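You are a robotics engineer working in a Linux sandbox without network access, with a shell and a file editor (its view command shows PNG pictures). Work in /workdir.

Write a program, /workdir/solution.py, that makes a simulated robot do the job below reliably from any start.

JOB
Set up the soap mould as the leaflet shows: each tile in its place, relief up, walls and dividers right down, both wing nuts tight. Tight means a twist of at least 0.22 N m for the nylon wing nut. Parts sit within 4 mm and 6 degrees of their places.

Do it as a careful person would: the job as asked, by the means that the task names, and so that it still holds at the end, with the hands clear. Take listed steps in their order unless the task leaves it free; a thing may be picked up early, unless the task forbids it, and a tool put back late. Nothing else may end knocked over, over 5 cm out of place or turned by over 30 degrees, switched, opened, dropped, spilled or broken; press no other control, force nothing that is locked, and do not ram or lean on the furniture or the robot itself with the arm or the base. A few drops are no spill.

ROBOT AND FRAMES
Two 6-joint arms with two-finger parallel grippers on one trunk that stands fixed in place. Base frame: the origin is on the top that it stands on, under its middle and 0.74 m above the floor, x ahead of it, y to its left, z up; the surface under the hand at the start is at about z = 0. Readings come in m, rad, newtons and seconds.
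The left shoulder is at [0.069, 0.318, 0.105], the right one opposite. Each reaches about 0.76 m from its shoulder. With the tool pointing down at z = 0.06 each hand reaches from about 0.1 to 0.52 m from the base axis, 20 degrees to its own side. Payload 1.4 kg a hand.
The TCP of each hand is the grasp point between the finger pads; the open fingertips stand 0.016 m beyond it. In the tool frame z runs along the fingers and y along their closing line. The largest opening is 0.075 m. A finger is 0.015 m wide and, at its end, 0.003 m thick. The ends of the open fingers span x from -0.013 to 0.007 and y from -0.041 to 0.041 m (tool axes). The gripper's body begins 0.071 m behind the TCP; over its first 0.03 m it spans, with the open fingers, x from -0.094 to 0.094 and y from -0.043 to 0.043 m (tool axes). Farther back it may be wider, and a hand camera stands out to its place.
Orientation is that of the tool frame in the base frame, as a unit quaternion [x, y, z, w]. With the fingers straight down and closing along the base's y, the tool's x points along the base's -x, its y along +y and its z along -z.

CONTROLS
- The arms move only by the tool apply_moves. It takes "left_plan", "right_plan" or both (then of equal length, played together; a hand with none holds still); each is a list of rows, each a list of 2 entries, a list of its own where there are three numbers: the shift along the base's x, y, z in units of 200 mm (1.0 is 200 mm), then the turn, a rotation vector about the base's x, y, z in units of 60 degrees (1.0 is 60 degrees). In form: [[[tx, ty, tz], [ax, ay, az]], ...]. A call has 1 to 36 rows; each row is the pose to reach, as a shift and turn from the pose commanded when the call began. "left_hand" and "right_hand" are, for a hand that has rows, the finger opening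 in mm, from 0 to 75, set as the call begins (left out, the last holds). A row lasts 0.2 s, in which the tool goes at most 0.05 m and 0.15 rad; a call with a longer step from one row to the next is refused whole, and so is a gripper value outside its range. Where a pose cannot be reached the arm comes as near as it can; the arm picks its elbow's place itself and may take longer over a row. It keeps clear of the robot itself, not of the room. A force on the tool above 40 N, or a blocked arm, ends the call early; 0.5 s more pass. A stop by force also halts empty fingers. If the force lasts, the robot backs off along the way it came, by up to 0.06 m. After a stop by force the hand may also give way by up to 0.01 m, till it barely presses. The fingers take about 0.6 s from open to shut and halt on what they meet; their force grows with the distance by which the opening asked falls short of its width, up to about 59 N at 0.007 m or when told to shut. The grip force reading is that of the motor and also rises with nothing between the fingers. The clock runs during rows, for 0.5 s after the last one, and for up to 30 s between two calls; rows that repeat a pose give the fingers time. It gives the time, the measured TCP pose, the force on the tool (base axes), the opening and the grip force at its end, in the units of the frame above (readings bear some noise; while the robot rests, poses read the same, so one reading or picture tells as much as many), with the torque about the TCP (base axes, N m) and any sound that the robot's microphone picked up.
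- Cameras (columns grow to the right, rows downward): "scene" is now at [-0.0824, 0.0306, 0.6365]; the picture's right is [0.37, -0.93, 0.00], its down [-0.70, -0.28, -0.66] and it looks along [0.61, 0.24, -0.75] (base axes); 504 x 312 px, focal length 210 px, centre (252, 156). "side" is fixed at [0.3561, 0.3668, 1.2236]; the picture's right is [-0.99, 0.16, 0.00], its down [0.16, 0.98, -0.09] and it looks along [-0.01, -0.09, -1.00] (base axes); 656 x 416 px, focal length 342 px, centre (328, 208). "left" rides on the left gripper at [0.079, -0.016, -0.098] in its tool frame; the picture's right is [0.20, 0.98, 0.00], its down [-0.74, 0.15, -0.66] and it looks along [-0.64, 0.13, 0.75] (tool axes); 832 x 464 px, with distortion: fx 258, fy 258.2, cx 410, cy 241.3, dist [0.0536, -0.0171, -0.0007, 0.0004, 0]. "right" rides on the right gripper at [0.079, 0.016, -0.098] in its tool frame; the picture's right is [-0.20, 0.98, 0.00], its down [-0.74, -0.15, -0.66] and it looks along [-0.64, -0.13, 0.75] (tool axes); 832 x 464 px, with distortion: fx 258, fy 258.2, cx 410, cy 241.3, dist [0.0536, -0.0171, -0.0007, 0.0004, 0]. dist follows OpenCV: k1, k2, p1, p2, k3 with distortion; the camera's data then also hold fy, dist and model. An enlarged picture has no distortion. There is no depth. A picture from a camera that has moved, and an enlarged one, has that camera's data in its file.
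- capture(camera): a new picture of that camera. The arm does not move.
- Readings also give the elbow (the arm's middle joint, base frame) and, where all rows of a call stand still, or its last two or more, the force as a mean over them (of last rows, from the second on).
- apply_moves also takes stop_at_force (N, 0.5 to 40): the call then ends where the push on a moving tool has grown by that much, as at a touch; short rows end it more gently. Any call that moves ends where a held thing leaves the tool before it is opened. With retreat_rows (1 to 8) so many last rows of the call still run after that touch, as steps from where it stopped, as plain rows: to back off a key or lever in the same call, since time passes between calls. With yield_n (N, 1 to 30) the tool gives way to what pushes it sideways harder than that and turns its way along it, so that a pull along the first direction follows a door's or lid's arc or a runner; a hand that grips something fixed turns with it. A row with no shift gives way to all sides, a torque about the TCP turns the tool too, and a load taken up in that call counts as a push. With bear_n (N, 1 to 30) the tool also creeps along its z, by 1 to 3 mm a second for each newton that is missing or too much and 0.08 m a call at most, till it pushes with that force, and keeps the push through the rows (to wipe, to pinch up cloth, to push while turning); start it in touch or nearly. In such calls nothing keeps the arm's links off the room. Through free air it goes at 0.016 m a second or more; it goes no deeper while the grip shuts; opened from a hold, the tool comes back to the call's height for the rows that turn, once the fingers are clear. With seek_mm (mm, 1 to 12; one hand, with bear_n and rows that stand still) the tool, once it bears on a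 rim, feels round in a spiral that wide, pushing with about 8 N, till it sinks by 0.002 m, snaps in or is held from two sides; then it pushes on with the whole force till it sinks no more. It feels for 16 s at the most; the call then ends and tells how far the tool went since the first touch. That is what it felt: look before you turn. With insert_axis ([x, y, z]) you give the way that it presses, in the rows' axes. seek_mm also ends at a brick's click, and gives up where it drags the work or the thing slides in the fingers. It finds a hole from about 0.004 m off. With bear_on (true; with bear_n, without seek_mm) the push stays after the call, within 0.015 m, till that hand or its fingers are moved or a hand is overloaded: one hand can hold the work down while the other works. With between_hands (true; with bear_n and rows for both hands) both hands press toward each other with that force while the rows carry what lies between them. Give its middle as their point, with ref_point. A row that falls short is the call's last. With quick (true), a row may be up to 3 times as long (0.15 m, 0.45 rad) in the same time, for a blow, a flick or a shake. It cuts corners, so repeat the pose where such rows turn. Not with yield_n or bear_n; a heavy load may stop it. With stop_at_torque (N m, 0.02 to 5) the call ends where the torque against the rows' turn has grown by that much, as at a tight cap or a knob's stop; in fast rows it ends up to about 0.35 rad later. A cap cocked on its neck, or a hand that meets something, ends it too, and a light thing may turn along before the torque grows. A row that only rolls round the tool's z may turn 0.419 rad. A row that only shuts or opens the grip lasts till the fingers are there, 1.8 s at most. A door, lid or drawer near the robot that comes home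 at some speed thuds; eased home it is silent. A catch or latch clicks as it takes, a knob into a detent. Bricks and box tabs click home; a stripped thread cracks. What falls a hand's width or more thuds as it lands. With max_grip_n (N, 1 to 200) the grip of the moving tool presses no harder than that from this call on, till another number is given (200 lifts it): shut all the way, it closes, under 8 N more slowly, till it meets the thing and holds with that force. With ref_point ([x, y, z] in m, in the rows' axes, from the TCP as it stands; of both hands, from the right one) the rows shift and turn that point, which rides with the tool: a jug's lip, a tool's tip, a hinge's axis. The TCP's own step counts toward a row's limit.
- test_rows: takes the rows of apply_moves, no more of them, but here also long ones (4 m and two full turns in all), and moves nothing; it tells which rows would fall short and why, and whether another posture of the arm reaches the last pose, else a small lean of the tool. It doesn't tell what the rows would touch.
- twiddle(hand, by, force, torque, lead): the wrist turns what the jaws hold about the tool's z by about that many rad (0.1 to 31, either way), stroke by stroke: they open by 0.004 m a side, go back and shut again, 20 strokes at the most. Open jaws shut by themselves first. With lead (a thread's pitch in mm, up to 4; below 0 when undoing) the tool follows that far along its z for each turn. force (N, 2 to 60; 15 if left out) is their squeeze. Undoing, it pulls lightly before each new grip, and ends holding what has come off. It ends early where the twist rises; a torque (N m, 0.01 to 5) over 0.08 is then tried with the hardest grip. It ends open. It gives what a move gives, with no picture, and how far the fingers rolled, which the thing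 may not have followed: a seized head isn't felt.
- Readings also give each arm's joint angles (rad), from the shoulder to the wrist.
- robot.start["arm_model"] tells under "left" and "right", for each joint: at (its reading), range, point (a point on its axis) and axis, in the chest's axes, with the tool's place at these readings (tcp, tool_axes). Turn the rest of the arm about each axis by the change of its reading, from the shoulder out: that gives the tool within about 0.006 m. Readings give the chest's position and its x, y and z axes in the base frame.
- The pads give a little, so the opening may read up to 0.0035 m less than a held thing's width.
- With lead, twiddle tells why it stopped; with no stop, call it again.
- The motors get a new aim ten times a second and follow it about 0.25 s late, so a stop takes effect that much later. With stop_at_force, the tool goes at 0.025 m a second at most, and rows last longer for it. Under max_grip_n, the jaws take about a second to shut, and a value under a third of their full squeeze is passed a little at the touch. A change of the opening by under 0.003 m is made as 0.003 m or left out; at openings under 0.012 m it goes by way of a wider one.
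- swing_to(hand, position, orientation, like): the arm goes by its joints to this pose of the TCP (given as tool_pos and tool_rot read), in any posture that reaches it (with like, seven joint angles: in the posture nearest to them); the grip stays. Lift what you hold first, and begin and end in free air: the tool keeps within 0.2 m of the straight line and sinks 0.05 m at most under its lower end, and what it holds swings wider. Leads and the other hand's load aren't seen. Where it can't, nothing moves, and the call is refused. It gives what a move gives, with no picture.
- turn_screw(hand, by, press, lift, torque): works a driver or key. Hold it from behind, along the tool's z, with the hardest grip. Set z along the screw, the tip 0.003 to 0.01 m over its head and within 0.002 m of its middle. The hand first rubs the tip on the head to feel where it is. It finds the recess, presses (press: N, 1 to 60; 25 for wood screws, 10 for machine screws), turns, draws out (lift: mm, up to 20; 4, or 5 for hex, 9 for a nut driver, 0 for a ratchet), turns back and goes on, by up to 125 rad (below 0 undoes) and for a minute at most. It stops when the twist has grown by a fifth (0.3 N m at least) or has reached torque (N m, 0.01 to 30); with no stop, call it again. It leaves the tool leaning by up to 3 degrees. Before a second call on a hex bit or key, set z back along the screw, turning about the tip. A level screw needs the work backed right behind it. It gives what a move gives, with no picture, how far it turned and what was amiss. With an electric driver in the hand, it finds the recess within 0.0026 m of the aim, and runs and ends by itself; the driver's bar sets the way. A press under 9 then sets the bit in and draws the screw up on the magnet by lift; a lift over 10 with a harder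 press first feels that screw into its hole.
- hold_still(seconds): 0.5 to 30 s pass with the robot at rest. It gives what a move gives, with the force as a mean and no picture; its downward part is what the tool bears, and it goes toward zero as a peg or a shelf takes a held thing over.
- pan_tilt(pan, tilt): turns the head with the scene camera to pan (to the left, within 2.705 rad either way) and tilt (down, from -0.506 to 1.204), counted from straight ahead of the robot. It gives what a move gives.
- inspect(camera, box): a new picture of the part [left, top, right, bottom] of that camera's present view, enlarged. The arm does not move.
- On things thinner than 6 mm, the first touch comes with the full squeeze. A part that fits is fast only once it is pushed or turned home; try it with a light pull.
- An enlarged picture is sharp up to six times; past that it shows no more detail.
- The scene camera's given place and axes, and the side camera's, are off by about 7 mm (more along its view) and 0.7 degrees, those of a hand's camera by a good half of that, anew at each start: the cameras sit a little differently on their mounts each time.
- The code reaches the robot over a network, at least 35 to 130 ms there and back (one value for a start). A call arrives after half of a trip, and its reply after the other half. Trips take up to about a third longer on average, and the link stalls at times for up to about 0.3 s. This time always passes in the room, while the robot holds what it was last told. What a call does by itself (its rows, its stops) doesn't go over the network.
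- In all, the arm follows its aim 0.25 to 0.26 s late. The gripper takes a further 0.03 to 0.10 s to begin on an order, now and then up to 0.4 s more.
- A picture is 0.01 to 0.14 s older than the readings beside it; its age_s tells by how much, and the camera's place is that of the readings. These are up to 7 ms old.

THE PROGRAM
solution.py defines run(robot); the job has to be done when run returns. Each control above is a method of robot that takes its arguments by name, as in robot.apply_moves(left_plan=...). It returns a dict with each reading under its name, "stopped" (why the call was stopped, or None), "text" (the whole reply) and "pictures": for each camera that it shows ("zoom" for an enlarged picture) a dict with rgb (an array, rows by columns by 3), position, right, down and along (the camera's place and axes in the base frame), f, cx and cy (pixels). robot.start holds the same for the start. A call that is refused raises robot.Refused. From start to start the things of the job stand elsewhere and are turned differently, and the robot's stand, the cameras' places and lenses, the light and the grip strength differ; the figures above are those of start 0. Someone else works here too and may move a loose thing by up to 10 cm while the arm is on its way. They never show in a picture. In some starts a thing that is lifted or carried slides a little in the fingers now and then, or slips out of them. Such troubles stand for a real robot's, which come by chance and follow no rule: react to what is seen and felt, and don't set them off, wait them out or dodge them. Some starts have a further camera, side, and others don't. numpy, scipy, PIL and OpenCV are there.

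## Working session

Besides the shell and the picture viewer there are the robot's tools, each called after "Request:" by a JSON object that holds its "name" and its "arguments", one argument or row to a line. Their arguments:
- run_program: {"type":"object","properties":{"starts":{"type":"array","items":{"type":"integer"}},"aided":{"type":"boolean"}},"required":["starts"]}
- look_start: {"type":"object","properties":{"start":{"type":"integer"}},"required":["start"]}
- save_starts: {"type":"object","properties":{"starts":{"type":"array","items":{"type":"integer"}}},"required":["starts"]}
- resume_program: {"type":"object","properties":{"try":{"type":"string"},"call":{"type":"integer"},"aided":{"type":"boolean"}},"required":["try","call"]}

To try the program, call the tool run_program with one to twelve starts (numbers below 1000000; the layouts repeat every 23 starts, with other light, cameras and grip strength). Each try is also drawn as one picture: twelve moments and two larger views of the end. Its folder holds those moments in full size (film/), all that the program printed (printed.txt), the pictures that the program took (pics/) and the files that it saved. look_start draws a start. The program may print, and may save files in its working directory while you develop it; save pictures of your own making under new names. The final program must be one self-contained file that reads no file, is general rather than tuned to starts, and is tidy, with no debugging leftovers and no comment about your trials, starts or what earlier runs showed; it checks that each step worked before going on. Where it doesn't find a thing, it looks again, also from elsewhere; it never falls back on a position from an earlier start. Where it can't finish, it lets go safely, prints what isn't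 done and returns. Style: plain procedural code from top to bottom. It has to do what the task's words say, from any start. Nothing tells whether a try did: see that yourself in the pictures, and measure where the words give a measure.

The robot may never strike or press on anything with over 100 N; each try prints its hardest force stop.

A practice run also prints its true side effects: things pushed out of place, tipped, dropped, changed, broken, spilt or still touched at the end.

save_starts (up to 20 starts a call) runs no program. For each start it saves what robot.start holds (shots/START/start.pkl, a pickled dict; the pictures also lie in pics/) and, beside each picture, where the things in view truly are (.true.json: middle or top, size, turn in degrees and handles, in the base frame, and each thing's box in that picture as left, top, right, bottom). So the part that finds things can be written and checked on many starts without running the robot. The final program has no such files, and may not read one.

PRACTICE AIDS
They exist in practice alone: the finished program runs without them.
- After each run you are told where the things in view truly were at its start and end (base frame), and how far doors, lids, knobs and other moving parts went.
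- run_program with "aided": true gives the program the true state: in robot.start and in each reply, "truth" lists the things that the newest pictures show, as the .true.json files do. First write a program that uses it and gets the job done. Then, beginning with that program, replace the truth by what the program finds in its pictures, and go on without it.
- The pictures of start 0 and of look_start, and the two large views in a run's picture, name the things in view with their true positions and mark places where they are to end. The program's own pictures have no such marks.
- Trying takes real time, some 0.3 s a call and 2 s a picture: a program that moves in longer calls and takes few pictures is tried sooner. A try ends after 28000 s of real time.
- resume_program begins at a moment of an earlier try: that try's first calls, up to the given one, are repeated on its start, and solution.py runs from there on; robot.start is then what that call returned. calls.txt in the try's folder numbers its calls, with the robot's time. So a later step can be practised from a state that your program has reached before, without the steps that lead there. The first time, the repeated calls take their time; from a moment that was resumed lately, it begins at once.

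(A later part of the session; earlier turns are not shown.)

```bash
cd /workdir; head -c 29000 src/4_planning*
```

```text
# ---------------------------------------------------------------- keeping clear of things

def grid(xs, ys, zs, radius):
    return np.array([(x, y, z, radius) for x in xs for y in ys for z in zs], float) / 1000


def finger_balls():
    """Balls (x, y, z, radius) that cover a finger; y counts outward from its pad."""
    balls = []
    for z in (15.5, 13, 10, 7, 4, 1, -2.5, -6, -10):
        back, thickness = -5 - 0.79 * (16 - z), 3.1 + 0.174 * (16 - z)
        balls.append(grid(np.linspace(back + 0.5, 7, int((7 - back) / 5) + 2), (0.8, thickness - 0.5), [z], 0.5))
    for z, back, thickness in ((-16, -30, 9), (-23, -34, 12), (-31, -40, 15), (-39, -48, 19), (-47, -58, 23), (-55, -72, 27)):
        balls.append(grid(np.linspace(back + 3, 5, int((7 - back) / 9) + 2), (3.5, thickness - 3), [z], 4.5))
    return np.vstack(balls)


FINGER_BALLS = finger_balls()
PALM_BALLS = np.vstack([grid(np.linspace(-80, -6, 5), np.linspace(-42, 42, 5), [-80], 17),
                        grid([-44], [0], (-120, -160, -200, -240), 50), grid((15, 35, 55), (-8, 8), [-122], 16)])
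FOREARM_BALLS, WRIST_BALLS = grid([0], [0], (0, 70, 130, 190, 252), 48), grid((-58, -30, 0), [0], [74], 36)


def hand_balls(arm, opening):
    camera = grid([83], [-16 * SIDE[arm]], [-103], 25)
    return np.vstack([(FINGER_BALLS + [0, opening / 2, 0, 0]) * [1, k, 1, 1] for k in (-1, 1)] + [PALM_BALLS, camera])


def part_balls(kind, in_hand):
    low, high = SHAPES[kind]["box"] * 1000
    balls = grid(*[np.linspace(a, b, int((b - a) / 12) + 2) for a, b in zip(low, high)], 0)
    balls[:, :3] = apply(in_hand, balls[:, :3])
    return balls


def block_at(T, box):
    """An obstacle: the box (low corner, high corner) in the frame T."""
    box = np.asarray(box, float)
    T, half = T @ pose(p=box.mean(0)), (box[1] - box[0]) / 2
    extent = np.abs(T[:3, :3]) @ half
    return T, half, T[:3, 3] - extent, T[:3, 3] + extent


ROBOT_BOXES = ([(pose(ry(-0.31), (-0.006, 0, 0.15)), [[-0.08, -0.035, -0.05], [0, 0.035, 0.55]]),
                (pose(), [[-0.05, -0.04, 0], [0.025, 0.04, 0.115]]), (pose(), [[-0.05, -0.055, 0], [0.055, 0.055, 0.04]])]
               + [(pose(p=arm_foot(arm)), box) for arm in ARMS
                  for box in ([[-0.05, -0.05, 0], [0.06, 0.05, 0.15]], [[-0.04, -0.1, 0], [0.04, 0.1, 0.022]])])
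FINGER_BOXES = np.array([[(-18, 0, 0), (7.5, 6.2, 16)], [(-30.5, 0, -16), (7.5, 9, 0)],
                         [(-45, 0, -36), (8, 19, -16)], [(-74, 0, -60), (8, 29, -36)]]) / 1000
BODY_BOXES = np.array([[(-97, -60, -97), (11, 60, -60)], [(-94, -50, -290), (6, 50, -97)], [(0, -41, -140), (108, 41, -78)]]) / 1000
BENCH, CELL = np.array([[0.03, -0.72], [0.78, 0.92]]), 0.004
UNSEEN = block_at(pose(), [[0.12, -1, 0], [1, 1, 0.085]])


def hand_blocks(T, opening):
    fingers = [np.sort((box + [0, opening / 2, 0]) * [1, k, 1], 0) for box in FINGER_BOXES for k in (-1, 1)]
    return [block_at(T, box) for box in fingers + list(BODY_BOXES)]


def link_blocks(job, arm, q):
    frames = job["stand"][arm] @ links(arm, q + job["joint_error"][arm])
    return [block_at(T, mask["box"]) for T, mask in zip(frames, (LINK_MASK, LINK_MASK, WRIST_MASK))]


def free_of_clutter(clutter, xy):
    """How far each point lies from the bench's edges and from the things on it that are not part of the job."""
    return sample(clutter, (xy - BENCH[0])[..., ::-1] / CELL)


def obstacles(job, without=()):
    stand = pose(p=np.mean([job["stand"][arm][:3, 3] for arm in ARMS], 0))
    blocks = [block_at(stand @ T, box) for T, box in ROBOT_BOXES] + job["walls"] + [UNSEEN] * (not job["calibrated"])
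    for name, T in job["poses"].items():
        if name not in without:
            solid = SHAPES[job["kind"][name]]
            blocks = blocks + [block_at(T, box) for box in (solid["boxes"] if name in ("base", "rack") else [solid["box"]])]
    return {"blocks": blocks, "clutter": job["clutter"]}


def clearance(poses, balls, around, most=0.04, bench=True):
    """For each pose, the least gap between the balls that it carries and the bench or the obstacles."""
    points = balls[:, :3] @ poses[:, :3, :3].transpose(0, 2, 1) + poses[:, None, :3, 3]
    radius, height = np.broadcast_to(balls[:, 3], points.shape[:2]), points[..., 2]
    gap = np.minimum((height - radius).min(1), most) if bench else np.full(len(poses), most)
    if "clutter" in around:
        beside = free_of_clutter(around["clutter"], points[..., :2]) + 0.3 * np.maximum(height - 0.08, 0)
        gap = np.minimum(gap, (np.maximum(beside, height - 0.32) - radius).min(1))
    low, high = (points - radius[..., None]).min(1) - most, (points + radius[..., None]).max(1) + most
    for T, half, block_low, block_high in around.get("blocks", []):
        near = np.nonzero((low < block_high).all(1) & (high > block_low).all(1))[0]
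        if len(near):
            out = np.abs((points[near] - T[:3, 3]) @ T[:3, :3]) - half
            gap[near] = np.minimum(gap[near], (norm(np.maximum(out, 0)) + np.minimum(out.max(2), 0) - radius[near]).min(1))
    return gap


def room_for_arm(job, arm, q, around):
    _, fore, wrist = (job["stand"][arm] @ T for T in links(arm, q + job["joint_error"][arm]))
    return np.minimum(clearance(fore, FOREARM_BALLS, around), clearance(wrist, WRIST_BALLS, around))


def route(job, arm, start, end, balls, around):
    """A list of joint angles from start to end that goes up, across and down again, the room along it, and what room it lacks."""
    def rise(q, height):
        T = tool_for(job, arm, q)
        steps = np.arange(0.01, height - T[2, 3], 0.01)
        higher = joints_for(job, arm, pose(p=np.outer(steps, [0, 0, 1])) @ T)[0]
        return np.vstack([q, np.clip(higher, Q_LOW + 0.02, Q_HIGH - 0.02)])

    def across(a, b):
        return np.linspace(a, b, int(np.abs(b - a).max() / 0.035) + 2)

    best = None
    for height, drawn_in in ((0, 0), (0.07, 0), (0.11, 0), (0.15, 0), (0.19, 0), (0.24, 0), (0.19, 0.5), (0.24, 0.5), (0.3, 0), (0.3, 0.9)):
        up, down = rise(start, height), rise(end, height)[::-1]
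        corners = [up[-1], down[0]]
        if drawn_in:
            corners[1:1] = [q + drawn_in * np.array([0, 1, 1, 0, 0, 0]) * ([0, -0.5, 1.9, 0, 0, 0] - q) for q in corners]
        path = np.vstack([up] + [across(a, b) for a, b in zip(corners, corners[1:])] + [down])
        tools = tool_for(job, arm, path)
        room = np.minimum(clearance(tools, balls, around), room_for_arm(job, arm, path, around))
        gone = np.r_[0, np.cumsum(norm(np.diff(tools[:, :3, 3], axis=0)) + 0.1 * norm(np.diff(path[:, 3:], axis=0)))]
        wanted = np.minimum(0.02, np.minimum(room[0] - 0.002 + 0.2 * gone, room[-1] - 0.002 + 0.2 * (gone[-1] - gone)))
        lack = (wanted - room).max()
        if best is None or lack < best[2] - 0.001:
            best = path, room, lack
        if lack <= 0.001:
            break
    return best


# ---------------------------------------------------------------- grasps

def grasps_across(kind, axis, box, anchors, angles, least_area):
    """Tool poses in a part's frame that close along axis on the box (mm), the fingertips at the anchors."""
    box, found = np.array(box, float).reshape(3, 2).T / 1000, []
    pad = np.array([(x, 0, z) for z in np.arange(15, -20, -2.0) for x in np.arange(6.5, -5 - 0.79 * (16 - z), -2.0)]) / 1000
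    closing, first = np.eye(3)[axis], np.eye(3)[2 if axis < 2 else 0]
    for sign in (-1, 1):
        for angle in angles:
            along = rot(closing * angle) @ -first
            R = np.c_[np.cross(sign * closing, along), sign * closing, along]
            for anchor in anchors(along):
                T = pose(R, np.array(anchor) / 1000 - R @ [0.001, 0, 0.016])
                touch = apply(T, pad)
                touch = touch[((touch >= box[0]) & (touch <= box[1])).all(1)]
                if len(touch) * 4 >= least_area:
                    lever = touch.mean(0) - middle(kind)
                    lever[2] *= 0.3
                    span = max(SHAPES[kind]["box"][1] - SHAPES[kind]["box"][0])
                    cost = 100 / min(len(touch) * 4, 330) + (norm(lever) / (0.012 + 0.12 * span)) ** 2
                    found.append((T, box[1, axis] - box[0, axis], cost + 1.5 * (box[1, axis] - box[0, axis] > 0.06)))
    return found


def grasp_table(kind):
    def at(xs, ys, zs):
        return lambda along: [(x, y, z) for x in xs for y in ys for z in zs]

    def on_wings(along):
        (y, z), (way_y, way_z) = np.abs(along[1:]), np.sign(along[1:])
        if z > 0.88:
            return [[0, 0, 15.5] + 7.5 * along]
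        return [(0, way_y * (6.3 - 6.2 * z), 15.5 + way_z * 6.2 * y * min(1, 2 * z))]

    def on_edges(xs, reach):
        return lambda along: [(x, np.sign(along[1]) * (reach - 6.3 * abs(along[0])), 25) for x in xs]

    angles = np.radians(np.arange(0, 360, 7.5 if kind == "nut" else 10))
    if kind in TILES:
        box = (-33.5, 33.5, -23.5, 23.5, 0, 13)
        ways = [(1, box, at((-18, 0, 18), [0], (3.8, 6.5, 9.2)), 70), (0, box, at([0], (-10, 0, 10), (3.8, 6.5, 9.2)), 70)]
    elif kind == "wall":
        box = (-140, 140, -7, 7, 0, 50)
        ways = [(1, box, at((-85, -60, -18, 0, 18, 60, 85), [0], [25]), 150), (2, box, on_edges((-128, -100, -70, -35, 0, 35, 70, 100, 128), 4.5), 90)]
    elif kind == "block":
        box = (-15, 15, -51, 51, 0, 50)
        ways = [(0, box, at([0], (-30, -15, 0, 15, 30), (18, 25, 32)), 150), (2, box, at((-3, 3), (-36, -20, 20, 36), [25]), 150)]
    elif kind == "long divider":
        box = (-111.5, 111.5, -2, 2, 0, 50)
        ways = [(1, box, at((-70, -12, 0, 12, 70), [0], (18, 25, 32)), 150), (2, box, on_edges((-100, -80, -58, -12, 12, 58, 80, 100), 1.2), 20)]
    elif kind == "short divider":
        box = (-55.5, 55.5, -2, 2, 0, 50)
        ways = [(1, box, at((-36, -28, -20, -12, 12, 20, 28, 36), [0], (18, 27, 34)), 150), (2, box, on_edges((-46, -32, -18, 18, 32, 46), 1.2), 20)]
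    elif kind == "cleat":
        box = (-15, 15, -78, 78, 10, 24)
        ways = [(0, box, at([0], (-60, -40, -20, 0, 20, 40, 60), (13, 16, 19)), 90), (2, box, at((-5, 5), (-45, -20, 20, 45), [17]), 120)]
    else:
        ways = [(0, (-19, 19, -7, 7, 10, 21), on_wings, 20)]
    found = [g for axis, box, anchors, area in ways for g in grasps_across(kind, axis, box, anchors, angles, area)]
    tools, widths, costs = (np.array(column) for column in zip(*found))
    body = np.vstack([PALM_BALLS] + [hand_balls(arm, 0)[-1:] for arm in ARMS])
    free = clearance(tools, body, {"blocks": [block_at(pose(), SHAPES[kind]["box"])]}, bench=False) > 0.001
    upright = np.max([-(turn @ tools)[:, 2, 2] for turn in alike(kind)], 0) > 0.75
    return {"tool": tools[free], "width": widths[free], "cost": costs[free], "upright": upright[free]}


GRASPS = {kind: grasp_table(kind) for kind in ENTRY}
BACK_OFF = shift(0, 0, -0.045)


def grasp_at(kind, a, index):
    return {"arm": ARMS[a], "index": index, "tool": GRASPS[kind]["tool"][index], "width": GRASPS[kind]["width"][index]}


def room_for_hand(arm, tools, width, around):
    """The least gap that the hand, open by width, keeps on its way in to each tool pose."""
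    return np.min([clearance(tools @ shift(0, 0, -back), hand_balls(arm, width), around, 0.012, False) for back in (0, 0.02, 0.045)], 0)


def jaws_for(arm, T, width, around):
    """How wide to open around a part: about halfway to its neighbours."""
    return min(width + np.clip(room_for_hand(arm, T[None], width, around)[0] * 1.5, 0.003, 0.018), 0.075)


def reach_cost(job, arm, tools, lift):
    """What it costs an arm to work at these tool poses and above them; infinite where it cannot."""
    margin = np.min([joints_for(job, arm, T)[1] for T in (tools, shift(0, 0, lift) @ tools, tools @ shift(0, 0, -0.025))], 0)
    lean = np.arccos(np.clip(-tools[..., 2, 2], -1, 1))
    return np.where((margin > 0.025) & (lean < 1.1), 0.1 / np.clip(margin + 0.02, 0.01, 0.3) + (lean / 0.6) ** 2, np.inf)


def roll_of(T):
    return np.arctan(T[2, 0] / T[2, 1])


def as_gripped(kind, T):
    """The pose that a part's grasps go by. A lying nut may have rolled onto a wing; the hand follows that slope only a little."""
    if not lies_flat(kind, T):
        return T
    return pose(T[:3, :3] @ rz(-0.7 * roll_of(T)), np.r_[T[:2, 3], 0.0075 + 0.007 * abs(roll_of(T))])


def grasp_costs(job, name, T, around, seat=False, only=None):
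    """The cost of each grasp (arms by grasps) for taking or leaving a part at the pose T."""
    kind = job["kind"][name]
    table = GRASPS[kind]
    tools = as_gripped(kind, T) @ table["tool"]
    costs = np.array([reach_cost(job, arm, tools, ENTRY[kind] + 0.008 if seat else 0.025) for arm in ARMS]) + table["cost"] / 2
    if only is not None:
        costs[~only] = np.inf
    for row, arm in zip(costs, ARMS):
        for width in np.unique(table["width"][np.isfinite(row)]):
            k = np.nonzero(np.isfinite(row) & (table["width"] == width))[0]
            room, over_bench = room_for_hand(arm, tools[k], width, around), clearance(tools[k], hand_balls(arm, width), {}, 0.004)
            room = np.minimum(room, room_for_arm(job, arm, joints_for(job, arm, tools[k])[0], around) - 0.006)
            cramped = (1 if seat else 3) * (1 - room / 0.012) ** 2 + 2 * np.maximum(1 - room / 0.0015, 0) + 0.4 * (1 - over_bench / 0.004) ** 2
            row[k] += np.where(np.minimum(room, over_bench) > 0.0002, cramped, np.inf)
    return costs


def spots_for(kind, rests, around):
    """Free places on the bench for a part: its poses when let go, its poses at rest, and how cramped each place is.

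    rests holds pairs of turns, as let go and as at rest."""
    places = [(x, y) for x in np.arange(0.14, 0.53, 0.035) for y in np.arange(-0.48, 0.6, 0.04)]
    shifts, spots = pose(p=np.c_[places, np.zeros(len(places))]), []
    balls = part_balls(kind, pose())
    for yaw in np.arange(12) * np.pi / 6:
        for held, rest in rests:
            held, rest = (shifts @ resting(kind, rz(yaw) @ R) for R in (held, rest))
            room = clearance(rest, balls, around, bench=False)
            spots += [(held[k], rest[k], 2 * (1 - room[k] / 0.04) ** 2) for k in np.nonzero(room > 0.014)[0]]
    spots = [spots[k] for k in np.random.default_rng(0).permutation(len(spots))[:900]]
    return [np.array(column) for column in zip(*spots)]


def seat_costs(job, name, seat, around):
    """The poses in which a part fits a seat, and for each the costs of leaving it there."""
    kind = job["kind"][name]
    turns = [pose(rz(a)) for a in np.arange(12) * np.pi / 6] if kind == "nut" else alike(kind)
    goals = [job["poses"]["base"] @ seat @ turn for turn in turns]
    return goals, np.array([grasp_costs(job, name, goal, around, seat=True) for goal in goals])


def shunned(job, kind):
    """An extra cost for each grasp (arms by grasps) that is much like one which has failed."""
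    tools = GRASPS[kind]["tool"]
    costs = np.zeros((len(ARMS), len(tools)))
    for failed in job["failed"].get(kind, []):
        gap = norm(tools[:, :3, 3] - failed["tool"][:3, 3]) / 0.03 + norm((tools[:, :3, :3] - failed["tool"][:3, :3]).reshape(-1, 9))
        costs[ARMS.index(failed["arm"])] += 2 * np.maximum(1 - gap, 0)
    return costs


# ---------------------------------------------------------------- planning a move
# A plan names a part, a grasp and the part's goal. There it goes into a seat, to the other hand's next grasp, or onto the bench.

def plan_by_way_of_bench(job, name, taking, leaving, around):
    """The first of several moves that bring a part to its seat with new grips in between, or None."""
    kind = job["kind"][name]
    table, rests = GRASPS[kind], [(np.eye(3), np.eye(3))]
    if kind == "nut":
        rests = [(rx(a), np.eye(3)) for a in np.radians([-15, 0, 15])] + [(rx(np.pi / 2),) * 2]
    spots = spots_for(kind, [[R @ turn[:3, :3] for R in pair] for pair in rests for turn in alike(kind)], around)
    if not spots or kind in DIVIDERS:
        return None
    held, rest, cramped = spots
    useful = [np.argsort(row)[:min(np.isfinite(row).sum(), 25)] for row in np.vstack([taking, leaving])]
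    common = np.argsort(table["cost"] + 9 * ~table["upright"] * (kind != "nut") + np.random.default_rng(0).random(len(table["cost"])))
    for more, most_moves in ((0, 2), (200, 4)):
        k = np.unique(np.concatenate(useful + [common[:more]]))
        put, take = (np.vstack([bench_costs(job, kind, poses[n:n + 100], k) for n in range(0, len(poses), 100)]) for poses in (held, rest))
        to_go = leaving[:, k]
        for _ in range(1, most_moves):
            onward = take + to_go
            total = (taking[:, k] + put).min((1, 2)) + onward.min((1, 2)) + cramped
            best = {"cost": np.inf}
            for n in np.argsort(total)[:40]:
                if best["cost"] <= total[n] + 1.0:
                    break
                only = np.zeros(taking.shape, bool)
                only[:, k] = np.isfinite(onward[n])
                after = (grasp_costs(job, name, rest[n], around, only=only)[:, k] + to_go).min()
                first = taking + grasp_costs(job, name, held[n], around, only=np.isfinite(taking))
                if first.min() + after + cramped[n] < best["cost"]:
                    grasp = grasp_at(kind, *np.unravel_index(first.argmin(), first.shape))
                    best = {"name": name, "grasp": grasp, "goal": held[n], "cost": first.min() + after + cramped[n]}
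            if "name" in best:
                return best
            to_go = (put + (onward.min((1, 2)) + cramped)[:, None, None]).min(0)
    return None


def bench_costs(job, kind, poses, k):
    """The costs (poses by arms by grasps) of the grasps k for a part on the bench, as if nothing stood near it."""
    tools, over_bench = np.array([as_gripped(kind, T) for T in poses])[:, None] @ GRASPS[kind]["tool"][k], {}
    tilts = [tuple(np.round(T[2], 4)) for T in poses]
    for tilt, row in zip(tilts, tools):
        if tilt not in over_bench:
            over_bench[tilt] = np.where(clearance(row, hand_balls("left", 0.05), {}) > 0.0002, GRASPS[kind]["cost"][k] / 2, np.inf)
    return np.stack([reach_cost(job, arm, tools, 0.025) + [over_bench[tilt] for tilt in tilts] for arm in ARMS], 1)


HAND_OVER_GAP, HAND_OVER_BACK = 0.02, 0.07


def room_between_hands(kind, given, k):
    """How near two hands come when one, with each of the grasps k, takes a part from the other's grasp."""
    tools, widths, room = GRASPS[kind]["tool"][k], GRASPS[kind]["width"][k], np.full(len(k), 0.03)
    for width in np.unique(widths):
        n = widths == width
        for back in shift(0, 0, 0), shift(0, 0, -HAND_OVER_BACK / 2), shift(0, 0, -HAND_OVER_BACK):
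            coming = clearance(tools[n] @ back, hand_balls(other_arm(given["arm"]), min(width + HAND_OVER_GAP, 0.075)),
                               {"blocks": hand_blocks(given["tool"], given["width"])}, 0.03, False)
            going = clearance(inv(tools[n]) @ given["tool"] @ back, hand_balls(given["arm"], min(given["width"] + HAND_OVER_GAP, 0.075)),
                              {"blocks": hand_blocks(pose(), width)}, 0.03, False)
            room[n] = np.min([room[n], coming, going], 0)
    return room


def margin_to_meet(job, arm, tools):
    return np.minimum(joints_for(job, arm, tools)[1], joints_for(job, arm, tools @ shift(0, 0, -HAND_OVER_BACK))[1])


def room_to_meet(job, tools, around):
    """The least gap that both arms, with their tools at these poses or drawn back, keep from all else and from each other's links."""
    room = []
    for arm in ARMS:
        other, poses = other_arm(arm), np.array([tools[arm], tools[arm] @ shift(0, 0, -HAND_OVER_BACK)])
        near = dict(around, blocks=around["blocks"] + link_blocks(job, other, joints_for(job, other, tools[other])[0]))
        room += [clearance(poses, hand_balls(arm, 0.06), near), room_for_arm(job, arm, joints_for(job, arm, poses)[0], near)]
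    return np.min(room)


def plan_by_way_of_other_hand(job, name, taking, leaving, around):
    """A move that passes a part from hand to hand in the air, so that it can be turned any way; or None."""
    kind, rng = job["kind"][name], np.random.default_rng(job["setbacks"])
    table, options = GRASPS[kind], []
    onward = np.minimum(leaving, np.where(table["upright"], 12 + table["cost"], np.inf))
    airborne = pose(Rotation.random(12000, rng).as_matrix(), rng.uniform((0.18, -0.25, 0.08), (0.46, 0.3, 0.26), (12000, 3)))
    reached = [airborne[margin_to_meet(job, arm, airborne) > 0.12] for arm in ARMS]
    for flat in np.argsort((taking + 2.5 * rng.random(taking.shape)).ravel())[:min(np.isfinite(taking).sum(), 20)]:
        a, g = np.unravel_index(flat, taking.shape)
        given = grasp_at(kind, a, g)
        k = np.argsort(onward[1 - a] + rng.random(len(onward[0])))[:min(np.isfinite(onward[1 - a]).sum(), 160)]
        room = room_between_hands(kind, given, k)
        k, room = k[room > 0.007][:40], room[room > 0.007][:40]
        goals = reached[a] @ inv(given["tool"])
        margin = np.minimum(margin_to_meet(job, ARMS[1 - a], goals[:, None] @ table["tool"][k]), margin_to_meet(job, ARMS[a], reached[a])[:, None])
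        centre = goals[:, :3, :3] @ middle(kind) + goals[:, :3, 3]
        over_mould = np.clip(1.6 - norm(apply(inv(job["poses"]["base"]), centre)[:, :2] / [0.2, 0.12]), 0, 1)
        cost = np.where(margin > 0.08, 0.3 / np.clip(margin, 0.01, 0.4), np.inf) + (12 * centre[:, 2] + 2 * over_mould)[:, None]
        cost += taking[a, g] + onward[1 - a, k] + 3 * (1 - room / 0.03) ** 2
        best = np.unravel_index(np.argsort(cost.ravel())[:min(np.isfinite(cost).sum(), 60)], cost.shape)
        options += [{"name": name, "grasp": given, "goal": goals[n], "next grasp": grasp_at(kind, 1 - a, k[m]), "cost": cost[n, m]} for n, m in zip(*best)]
    for plan in sorted(options, key=lambda plan: plan["cost"]):
        tools = {grasp["arm"]: plan["goal"] @ grasp["tool"] for grasp in (plan["grasp"], plan["next grasp"])}
        if clearance(plan["goal"][None], part_balls(kind, pose()), around)[0] > 0.025 and room_to_meet(job, tools, around) > 0.022:
            return plan
    return None


def rough_grasp(job, name):
    """Any grip that gets hold of a part, askew if need be: for one that lies too far off or too awkwardly. None if there is none."""
    kind, T, rng, n = job["kind"][name], job["poses"][name], np.random.default_rng(job["setbacks"]), 30000
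    half = np.ptp(SHAPES[kind]["box"], axis=0) / 2
    narrow = T[:3, :3].T[half < 0.035]
    closing = np.vstack([rng.choice(np.vstack([narrow, -narrow]), n // 3), rz(rng.uniform(0, 2 * np.pi, n - n // 3))[:, 1]])
    down = closing * closing[:, 2:] - [0, 0, 1] + 1e-9
    along = np.einsum("nij,nj->ni", rot(closing * rng.uniform(-1.1, 1.1, (n, 1))), down / norm(down)[:, None])
    tips, across = rng.uniform(-1, 1, (n, 3)) * np.maximum(0.8 * half, half - 0.006), closing @ T[:3, :3] + 1e-9
    ends = np.sort([(-half - tips) / across, (half - tips) / across], 0)
    tips = apply(T, middle(kind) + tips + across * (ends[0].max(1) + ends[1].min(1))[:, None] / 2)
    R = np.stack([np.cross(closing, along), closing, along], -1)
    tools = pose(R, tips - R @ [0.001, 0, 0.016])
    skew = np.arccos(np.minimum(np.abs(closing @ narrow.T).max(1), 1))
    fitness = (skew / 0.4) ** 2 + (norm(tips - 0.008 * along - apply(T, middle(kind))) / (0.005 + 0.25 * half.max())) ** 2
    fitness[tips[:, 2] < 0.0015 + 0.0063 * np.abs(R[:, 2, 0])] = np.inf
    around, best = obstacles(job), {"cost": np.inf}
    for arm in ARMS:
        costs = fitness + reach_cost(job, arm, tools, 0.025)
        k = np.argsort(costs)[:min(np.isfinite(costs).sum(), 500)]
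        for width in (0.025, 0.045, 0.06, 0.075) if len(k) else ():
            room = np.minimum(room_for_hand(arm, tools[k], width, around), room_for_arm(job, arm, joints_for(job, arm, tools[k])[0], around))
            clear = (room > 0.001) & (clearance(tools[k], hand_balls(arm, width), {}) > 0.0003)
            cost = np.where(clear, costs[k] + 5 * (1 - np.minimum(room / 0.006, 1)) ** 2, np.inf)
            if cost.min() < best["cost"]:
                tool = inv(as_gripped(kind, T)) @ tools[k[cost.argmin()]]
                best = {"arm": arm, "index": None, "tool": tool, "width": width - 0.003, "cost": cost.min()}
    return best if "arm" in best else None


def plan_aside(job, name, grasp):
    """A move that lays a part at a free place within easy reach, if possible much as it is turned now; or None."""
    kind, T, arm, around = job["kind"][name], job["poses"][name], grasp["arm"], obstacles(job, [name])
    level = levelled(kind, T)[0][:3, :3]
    choices = [[(level, level), (T[:3, :3], level)]] + [[(R @ turn[:3, :3],) * 2 for turn in alike(kind)] for R in rest_turns(kind)]
    for held, rest, cramped in filter(None, (spots_for(kind, rests, around) for rests in choices)):
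        tools = np.array([as_gripped(kind, goal) for goal in held]) @ grasp["tool"]
        centre, let_go_at = (poses[:, :3, :3] @ middle(kind) + poses[:, :3, 3] for poses in (rest, held))
        cost = reach_cost(job, arm, tools, 0.025) + 2 * cramped + 20 * (let_go_at - centre)[:, 2]
        cost += 4 * norm(centre - T[:3, 3]) + 40 * np.maximum(np.abs(norm(centre - arm_foot(arm)) - 0.3) - 0.06, 0)
        cost[clearance(tools, hand_balls(arm, grasp["width"]), {}) < -0.003] = np.inf
        for k in np.argsort(cost)[:np.isfinite(cost).sum()]:
            q = joints_for(job, arm, tools[k:k + 1])[0]
            if min(room_for_hand(arm, tools[k:k + 1], 0.075, around)[0], room_for_arm(job, arm, q, around)[0]) > 0.008:
                return {"name": name, "grasp": grasp, "goal": held[k], "cost": cost[k], "rough": True}
    return None


def plan_move(job, names, seats):
    """The best next move for one of the named parts toward one of the seats (kind, pose on the base), or None."""
    options, known, held = [], {}, job["held"]
    for name in names:
        kind, around = job["kind"][name], obstacles(job, [name])
        taking = shunned(job, kind) + (np.inf if held else grasp_costs(job, name, job["poses"][name], around))
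        if held and held["index"] is not None and held["setbacks"] < 2:
            taking[ARMS.index(held["arm"]), held["index"]] = 0
        for n in [n for n, (other, _) in enumerate(seats) if other == kind]:
            known[n] = known.get(n) or seat_costs(job, name, seats[n][1], around)
            goals, leaving = known[n]
            total = taking + leaving
            k, a, g = np.unravel_index(total.argmin(), total.shape)
            plan = {"name": name, "grasp": grasp_at(kind, a, g), "goal": goals[k], "seat": seats[n][1], "cost": total.min()}
            options.append((plan, taking, leaving.min(0) + shunned(job, kind), around))
    options = [option for option in options if np.isfinite(option[1].min() + option[2].min())]
    options.sort(key=lambda option: (option[0]["cost"], option[1].min() + option[2].min()))
    for plan, taking, leaving, around in options:
        detour = plan["cost"] > 9 and plan_by_way_of_bench(job, plan["name"], taking, leaving, around)
        if detour and detour["cost"] / 2 + 2 < plan["cost"]:
            return detour
        if np.isfinite(plan["cost"]):
            return plan
    for plan, taking, leaving, around in options:
        plan = plan_by_way_of_other_hand(job, plan["name"], taking, leaving, around)
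        if plan:
            return plan
    for name in names:
        grasp = held or rough_grasp(job, name)
        plan = grasp and plan_aside(job, name, grasp)
        if plan:
            return plan
    return None
```

```bash
cd /workdir; tail -c +29001 src/4_planning*; cat src/7_calibration*; cat dev/trace.py; cat dev/build.sh; cat dev/tr.sh
```

```text
# ---------------------------------------------------------------- calibrating the arms and cameras on the parts

FINGERTIP = np.array([0.0, 0.0, 0.016])


def fingertips_seen(job, arm):
    """Where the point between the fingertips lies for the hand's camera, or None if the fingers show badly."""
    views = []
    for width in (0.02, 0.075):
        set_jaws(job, arm, width)
        view = look(job, arm, apply(tool(job, arm), np.array(cuboid(-30, 15, -55, 55, -20, 25)) / 1000))
        view["only here"] = [("hand", FINGERS[k], shift(0, k * opening(job, arm) / 2, 0)) for k in (-1, 1)]
        views.append(dict(view, body="camera", mount=np.eye(4)))
    nominal = job["nominal mount"][arm]
    poses = search(views, [], {"hand": np.eye(4), "camera": nominal}, ["camera"], {"hand"}, 3.5, 0.1)
    result = fit(views, [], poses, [prior("camera", None, nominal, 4, 0.2)], {"hand"}, (5, 3, 2), 2.0)
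    return apply(inv(result["poses"]["camera"]), FINGERTIP) if result["share"]["hand"] > 0.7 else None


def viewpoints(job, arm, centres, count, chosen=()):
    """Adds joint angles, as unlike as may be, at which the hand looks at one of the centres from a safe height."""
    rng, chosen, n = np.random.default_rng(job["setbacks"]), list(chosen), 800
    centre = rng.choice(centres, n) + [0, 0, 0.02]
    bearing = np.arctan2(*(centre - arm_foot(arm)).T[1::-1])
    R = rz(bearing) @ ry(-rng.uniform(-0.2, 0.9, n)) @ rx(rng.uniform(-0.45, 0.45, n)) @ rz(rng.uniform(-1.2, 1.2, n)) @ DOWN
    tools = pose(R, centre - R[:, :, 2] * rng.uniform(0.14, 0.21, (n, 1)))
    q, margin = joints_for(job, arm, tools)
    room = np.minimum(clearance(tools, hand_balls(arm, 0.075), obstacles(job)), room_for_arm(job, arm, q, obstacles(job)))
    q = q[(margin > 0.1) & (tools[:, 2, 3] > 0.14) & (room > 0.035)]
    while len(q) and len(chosen) < count:
        gaps = norm((q[:, None] - chosen) * [3, 2, 2, 1, 1, 0.6]).min(1) if chosen else -norm(q - q.mean(0))
        chosen.append(q[gaps.argmax()])
    return chosen


def landmarks(job):
    return {name for name in job["poses"] if job["kind"][name] != "nut"}


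def total_share(result, names):
    return sum(result["share"][name] * result["count"][name] for name in names) / (sum(result["count"][name] for name in names) + 10)


def anchored(job, view, mm, degrees):
    """The view with its camera's pose fitted to the parts in it; None if that fails."""
    body, scene, poses, names = view["body"], bench_scene(job), poses_with(job, [view]), landmarks(job)
    for spread in (1, 2, 0.5, 3):
        start = search([view], scene, poses, [body], names, spread * mm, spread * degrees, view["pose"] @ shift(0, 0, 0.1))
        result = fit([view], scene, start, [prior(body, None, start[body], 10, 2)], names, (8, 5, 3), 5.0)
        if total_share(result, names) > 0.55:
            return dict(view, pose=result["poses"][body], covariance=result["covariance"][body], maps={})
    return None


def adjust(job, views):
    """Fits the parts and the views' cameras to one another."""
    poses, names = poses_with(job, views), landmarks(job)
    priors = [prior(view["body"], None, view["pose"], 6, 0.6) for view in views] + [belief(job, name, poses) for name in names]
    result = fit(views, bench_scene(job), poses, priors, names, (6, 4, 3, 2), 6.0)
    job["poses"].update({name: result["poses"][name] for name in names})
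    start = result["poses"]
    for view in views:
        alone = fit([view], bench_scene(job), start, [prior(view["body"], None, start[view["body"]], 10, 2)], names, (2,), 6.0)
        view.update(pose=alone["poses"][view["body"]], covariance=alone["covariance"][view["body"]])


def solve_calibration(job, source, views, fingertips=None):
    """Finds how an arm or the head stands, how its joints misread and how its camera sits. Gives each view's misfit."""
    views = [view for view in views if view["source"] == source]
    sigma = np.r_[0.015, 0.015, 0.004, 0.012, 0.02, 0.02, np.full(6, 0.03), np.repeat([0.007, 0.012] if source == "head" else [0.004, 0.005], 3)]
    floor = np.diag(np.repeat([0.0007, 0.003], 3) ** 2)
    weights = [np.linalg.cholesky(inv(4 * view["covariance"] + floor)).T for view in views]

    def residuals(x):
        stand, joint_error, mount = (x * sigma).reshape(3, 6)
        job["stand"][source], job["mount"][source] = nudged(np.eye(4), stand), nudged(job["nominal mount"][source], mount)
        job["calibration"][source] = job["joint_error"][source] = joint_error
        misfits = []
        for view, weight in zip(views, weights):
            T = job["stand"][source] @ view["reading"] if source == "head" else tool_for(job, source, view["reading"])
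            misfits.append(weight @ offset(T @ job["mount"][source] @ inv(view["mount"]), view["pose"]))
        if fingertips is not None:
            misfits.append((apply(job["mount"][source], fingertips) - FINGERTIP) / 0.0003)
        return np.concatenate(misfits + [x])

    best = least_squares(residuals, np.zeros(len(sigma)), loss="soft_l1", f_scale=2, max_nfev=25).x
    return norm(residuals(best)[:6 * len(views)].reshape(-1, 6))


def align_head(job, views):
    """Makes the head's views agree with one another, by way of the parts that are known so far."""
    fitted = list(filter(None, (anchored(job, view, 8, 1) for view in views)))
    adjust(job, fitted)
    solve_calibration(job, "head", fitted)
    for view in views:
        view["pose"] = job["stand"]["head"] @ view["reading"] @ job["mount"]["head"] @ inv(view["mount"])
    adjust(job, views)


def calibrate(job, head_views):
    """Has each hand look at the parts from several sides, and works out the errors of the arms and the head."""
    fingertips, views = dict.fromkeys(ARMS), []
    for arm in ARMS:
        rest(job, arm)
        fingertips[arm], count = fingertips_seen(job, arm), 0
        solve_calibration(job, arm, views, fingertips[arm])
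        centres = [job["poses"][name][:3, 3] for name in sorted(landmarks(job))]
        for q in viewpoints(job, arm, centres, 9, viewpoints(job, arm, [job["poses"]["base"][:3, 3]], 4)):
            travel(job, arm, q)
            if fingertips[arm] is None:
                fingertips[arm] = fingertips_seen(job, arm)
            whole = view_of(job, arm, enlarged(job, arm, (0, 0) + job["lens"][arm]["rgb"].shape[1::-1]))
            view = anchored(job, kept(job, whole), *((4, 0.7) if count else (12, 2.0)))
            if view:
                views, count = views + [view], count + 1
                solve_calibration(job, arm, views, fingertips[arm])
        if count < 4:
            raise Setback(f"the {arm} hand's camera does not find the parts")
    adjust(job, views)
    views += [anchored(job, view, 4, 0.4) or view for view in head_views]
    adjust(job, views)
    for source in ARMS + ["head"]:
        if np.median(solve_calibration(job, source, views, fingertips.get(source))) > 5:
            raise Setback(f"the pictures from the {source} camera do not agree")
    job["calibrated"] = True

# ================= dev only
import re, pickle, time, json, os, traceback
np.set_printoptions(precision=1, suppress=True, linewidth=220)
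LOG = open('trace.txt', 'w', buffering=1)
CALLS = [0]; SEEN = {}
class Proxy:
    def __init__(s, r): s.r = r; s.start = r.start; s.Refused = r.Refused
    def __getattr__(s, n):
        f = getattr(s.r, n)
        def g(*a, **k):
            CALLS[0] += 1
            out = f(*a, **k)
            if out.get('stopped'): log('   STOPPED', n, out['stopped'])
            if n not in ('inspect', 'capture'):
                for l in out.get('text', '').split('\n'):
                    key = re.sub(r'[-0-9.]+', '#', l)
                    if l.split(':')[0] not in s.start and 'mean force' not in l and 'joints allow' not in l and 'stopped in row' not in l and SEEN.setdefault(key, 0) < (50 if re.search('sound|heard|click|thud|crack', l) else 2):
                        SEEN[key] += 1; log('   TEXT', n, l)
            return out
        return g
def log(*a): print(re.sub(r'\[ ', '[', re.sub(r'(?<![0-9])-0\.(?![0-9])', '0.', re.sub(' +', ' ', ' '.join(map(str, (CALLS[0],) + a))))), file=LOG)
def mmdeg(d): return np.r_[d[:3] * 1e3, np.degrees(d[3:])]
def draw(view, scene, poses, wanted, spacing=3.0):
    im = np.clip(view['rgb'], 0, 255).astype(np.uint8).copy()
    e = visible_edges(view, scene, poses, set(wanted), spacing)
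    if len(e['uv']):
        e['at'], e['quality'] = edge_candidates(view, e, 3)
        gap, w, _ = edge_residuals(view, e, poses, [], 2.5)
        for p, g, ww in zip(e['uv'], gap, w):
            im[int(round(p[1])), int(round(p[0]))] = (0, 255, 255) if ww > 0.1 and abs(g) < 1.3 else (255, 0, 0)
    return im
DEPTH = [0]; LASTFIT = {}
_fit = fit
def fit(views, scene, poses, priors, wanted, *a, **k):
    r = _fit(views, scene, poses, priors, wanted, *a, **k)
    LASTFIT.update(views=views, scene=scene, r=r, wanted=wanted, priors=priors, n=LASTFIT.get('n', 0) + 1)
    return r
def show_fit(tag):
    if 'r' not in LASTFIT: return
    f = LASTFIT; r = f['r']
    ims = [draw(v, f['scene'], r['poses'], f['wanted']) for v in f['views']]
    h = max(i.shape[0] for i in ims)
    cv2.imwrite(f'fit_{CALLS[0]:04d}_{tag}.jpg', np.hstack([np.pad(i, ((0, h - i.shape[0]), (0, 0), (0, 0))) for i in ims])[..., ::-1], [1, 92])
    out = []
    for p in f['priors']:
        P = r['poses'][p['parent']] if p['parent'] else np.eye(4)
        d = mmdeg(offset(inv(P) @ r['poses'][p['body']], p['nominal']))
        if p is f['priors'][-1] or p is f['priors'][0] or np.abs(d).max() > 2:
            out.append(f"{p['body'].split(' at ')[0]} {r['share'].get(p['body'], total_share(r, f['wanted'])):.2f}/{r['count'].get(p['body'], sum(r['count'].values()))} {d}")
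    log('   fit', tag, f"x{f['n']}", ' | '.join(out)); LASTFIT.clear()
def traced(name, after=None, show=False):
    f = globals()[name]
    def g(*a, **k):
        t = time.time()
        if show: LASTFIT.clear()
        try:
            out = f(*a, **k)
        except Setback as e:
            if show: show_fit(name)
            log(name, 'SETBACK', e); raise
        if show: show_fit(name)
        if after: log(name, after(out, *a, **k))
        return out
    globals()[name] = g
def forces(job, arm): return f"F{np.array(job['now'][arm + '_force']).round().astype(int)} lag{(offset(aim(job, arm), tool(job, arm))[:3] * 1e3).round().astype(int)}"
traced('fingertips_seen', lambda o, *a: None if o is None else o * 1e3, True)
traced('anchored', None, True)
traced('solve_calibration', lambda o, job, c, *a: f"{c} {o} dq{np.degrees(job['calibration'][c])} stand{mmdeg(offset(job['stand'][c], np.eye(4)))} mount{mmdeg(offset(job['mount'][c], job['nominal mount'][c]))}")
traced('map_clutter', lambda o, job, *a: np.array([job['walls'][1][2][1], job['walls'][0][3][1]]) * 1e3)
traced('survey', lambda o, job, names, v: f"{len(v)} views " + ' '.join(f"{n}:{MERIT.get(n, 0):.2f}{np.round(job['poses'][n][:3, 3] * 1e3).astype(int) if n in job['poses'] else None}" for n in names))
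MERIT = {}
_spot = spot
def spot(job, v, name, *a, **k):
    o = _spot(job, v, name, *a, **k); MERIT[name] = o[0]; return o
traced('sight', None, True)
traced('locate', None, True)
traced('plan_move', lambda p, *a: p and f"{p['name']} {p['grasp']['arm']} g{p['grasp']['index']} {'seat' if 'seat' in p else 'rough' if 'rough' in p else 'hand' if 'next grasp' in p else 'bench'} cost {p['cost']:.1f} {(p['goal'][:3, 3] * 1e3).astype(int)}")
traced('line_up', lambda o, job, arm, target, *a, **k: f"{mmdeg(offset(tool(job, arm), target))} {forces(job, arm)}")
traced('scrub', lambda o, job, arm, *a: f"z {tool(job, arm)[2, 3] * 1e3:.1f} {forces(job, arm)}")
traced('lower', lambda o, job, arm, target, *a, **k: f"{mmdeg(offset(tool(job, arm), target))} z {tool(job, arm)[2, 3] * 1e3:.1f} {forces(job, arm)}")
traced('set_jaws', lambda o, job, arm, w, *a, **k: f"{arm} {w * 1e3:.1f} -> {opening(job, arm) * 1e3:.1f} {job['now'][arm + '_finger_force']} at {tool(job, arm)[:3, 3] * 1e3} {forces(job, arm)}")
traced('read_nut', lambda o, job, arm, name: f"{o * 1e3:.1f} yaw {np.degrees(heading(job['poses'][name])) % 180:.0f} rel {(np.degrees(heading(job['poses'][name]) - heading(tool(job, arm))) + 90) % 180 - 90:.0f}", True)
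traced('plan_stroke', lambda o, *a: f"{o['arm']} {np.degrees(rotvec(o['lean']))} {np.degrees(o['first']):.0f}")
traced('turn_nut', lambda o, job, st, *a: f"{o} {job['now'][st['arm'] + '_wrist_torque'][2]:.2f} idle {np.median(st['idle']):.2f} left {stroke_yaw(job, st) - st['first'] + STROKE:.2f} grip {job['now'][st['arm'] + '_finger_force']} {opening(job, st['arm']) * 1e3:.1f} off {(apply(tool(job, st['arm']), [-0.002, -0.001, 0.016]) - st['centre']) * 1e3} {forces(job, st['arm'])}")
traced('find_group', lambda o, j, v, n: f'{n[0]} {o}', True)
def rel(k, T, goal): return mmdeg(offset(min([inv(goal) @ T @ a for a in alike(k)], key=lambda A: apart(k, A, np.eye(4))), np.eye(4)))
traced('misfit', lambda o, k, T, goal: f"{k} {np.array(o) * 1e3} {rel(k, T, goal)}")
def save_state(job):
    st = {k: v for k, v in job.items() if k != 'robot'}
    st['now'] = {k: v for k, v in st['now'].items() if k != 'pictures'}
    seats = [s for step in STEPS for _, s in step]
    st['placed'] = {n: [i for i, s in enumerate(seats) if s is t][0] for n, t in job['placed'].items()}
    st['lens'] = {k: dict(v, rgb=np.zeros(v['rgb'].shape[:2] + (0,))) for k, v in job['lens'].items()}
    pickle.dump(st, open(f'state_{CALLS[0]:04d}.pkl', 'wb'))
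def load_state(path, robot):
    job = pickle.load(open(path, 'rb')); job['robot'] = robot; job.setdefault('doubted', set()); job.setdefault('tight', set())
    seats = [s for step in STEPS for _, s in step]
    job['placed'] = {n: seats[i] for n, i in job['placed'].items()}
    if 'racks' in job:
        L = [T for k, T in job['racks'] if k == 'long divider'][0]; Sh = [T for k, T in job.pop('racks') if k != 'long divider'][0]
        job['kind']['rack'] = 'rack'; job['poses']['rack'] = pose(rz(heading(L)), apply(L, (0, 0.024 * np.sign((inv(L) @ Sh)[1, 3]), 0)) * [1, 1, 0])
        job.update({'failed': {}, 'setbacks': 0, 'last seen': {}, 'bench colour': {'head': job['bench colour']}, 'doubted': set()})
    return job
import resource
_next_move, _take_stock, _prepare = next_move, take_stock, prepare
def staged(f):
    def g(job):
        if f is not _prepare: save_state(job)
        log('====', f.__name__, f"t={job['now']['time']:.0f} real={time.time() - T0:.0f} placed={len(job['placed'])} {resource.getrusage(0).ru_maxrss // 1000}MB")
        try:
            return f(job)
        except Setback as e:
            log('!!!!', e); raise
    return g
next_move, take_stock, prepare = map(staged, (next_move, take_stock, prepare))
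_route = route
def route(*a):
    o = _route(*a)
    if o[2] > 0.008: log('   route lacks', round(o[2] * 1e3), 'least', round(o[1].min() * 1e3), 'ends', (o[1][[0, -1]] * 1e3).round())
    return o
def brief(T): return None if T is None else f"{(T[:3, 3] * 1e3).astype(int)} up{T[2, :3].round(2) * 100} yaw {np.degrees(heading(T)):.0f}"
traced('out_of_place', lambda o, *a: o)
traced('push_outward', lambda o, *a: o)
_rwr = right_way_round
def right_way_round(views, scene, poses, name, kind):
    o = _rwr(views, scene, poses, name, kind)
    if kind in TILES and (views[0]['source'] != 'head' or o[2, 2] < 0.5):
        log('   marks', views[0]['source'], name, round(o[2, 2]), [round(float(sum(marks_seen(v, scene, dict(poses, **{name: T}), name, kind) for v in views)), 2) for T in (o, o @ flipped(kind))])
    return o
_best_guess = best_guess
def best_guess(job, views, name, guesses):
    t = time.time(); o = _best_guess(job, views, name, guesses)
    log('best_guess', name, views[0]['source'], len(guesses), f"{o[0]:.2f}", brief(o[1]), f"{time.time() - t:.0f}s")
    if o[1] is not None:
        scene = bench_scene(job) + [(name, SHAPES[job['kind'][name]], np.eye(4))]
        LASTFIT.update(views=views, scene=scene, r=dict(poses=dict(poses_with(job, views), **{name: o[1]})), wanted={name}, priors=[])
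        show_fit('guess_' + views[0]['source'])
    st = {k: v for k, v in job.items() if k not in ('robot', 'now', 'lens', 'placed')}
    pickle.dump((st, [dict(v, maps={}, rgb=v['rgb'].astype(np.uint8)) for v in views], name, guesses), open(f"guess_{CALLS[0]:04d}_{name[:4]}.pkl", 'wb'))
    return o
JOB = {}; _begin = begin
def begin(robot):
    JOB['job'] = _begin(robot); return JOB['job']
_run = run
T0 = time.time()
def run(robot):
    robot = Proxy(robot)
    try:
        if RESUME and robot.start['time'] > 1:
            def gap(p):
                now = pickle.load(open('/workdir/' + p, 'rb'))['now']
                return abs(now['time'] - robot.start['time']) + 1000 * sum(norm(np.subtract(now[k], robot.start.get(k, now[k]))) for k in ('left_tool_pos', 'right_tool_pos'))
            path = min(RESUME, key=gap)
            CALLS[0] = int(path[-8:-4]); job = JOB['job'] = load_state('/workdir/' + path, robot); log('resumed', path, gap(path))
            EXPERIMENT(job) if 'EXPERIMENT' in globals() else (work(job), finish(job))
        else:
            _run(robot)
    except Exception:
        log(traceback.format_exc()[-500:]); print(traceback.format_exc()[-100:])
    if JOB: save_state(JOB['job'])
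    log("end", f"real={time.time() - T0:.0f}")
#!/bin/bash
# build.sh [final | "STATE.pkl STATE.pkl ..." [extra.py]]
cd /workdir
if [ "$1" = final ]; then cat src/[0-9]*.py > solution.py
else (cat src/[0-9]*.py; echo "RESUME = '$1'.split()"; cat dev/trace.py $2) > solution.py; fi
python -c "import ast;ast.parse(open('/workdir/solution.py').read())" && wc -l solution.py
#!/bin/bash
# tr.sh RUN [from] [lines] [width] : compact trace
grep -v '^ *File\|^ *[~^]' /workdir/runs/$1*/trace.txt | awk -v a=${2:-0} '$1>=a' | sed 's/fit locate/loc/; s/ [0-9.]*\/[0-9]* \[[-0-9. ]*\] |/ |/' | cut -c1-${4:-150} | head -${3:-80}
```

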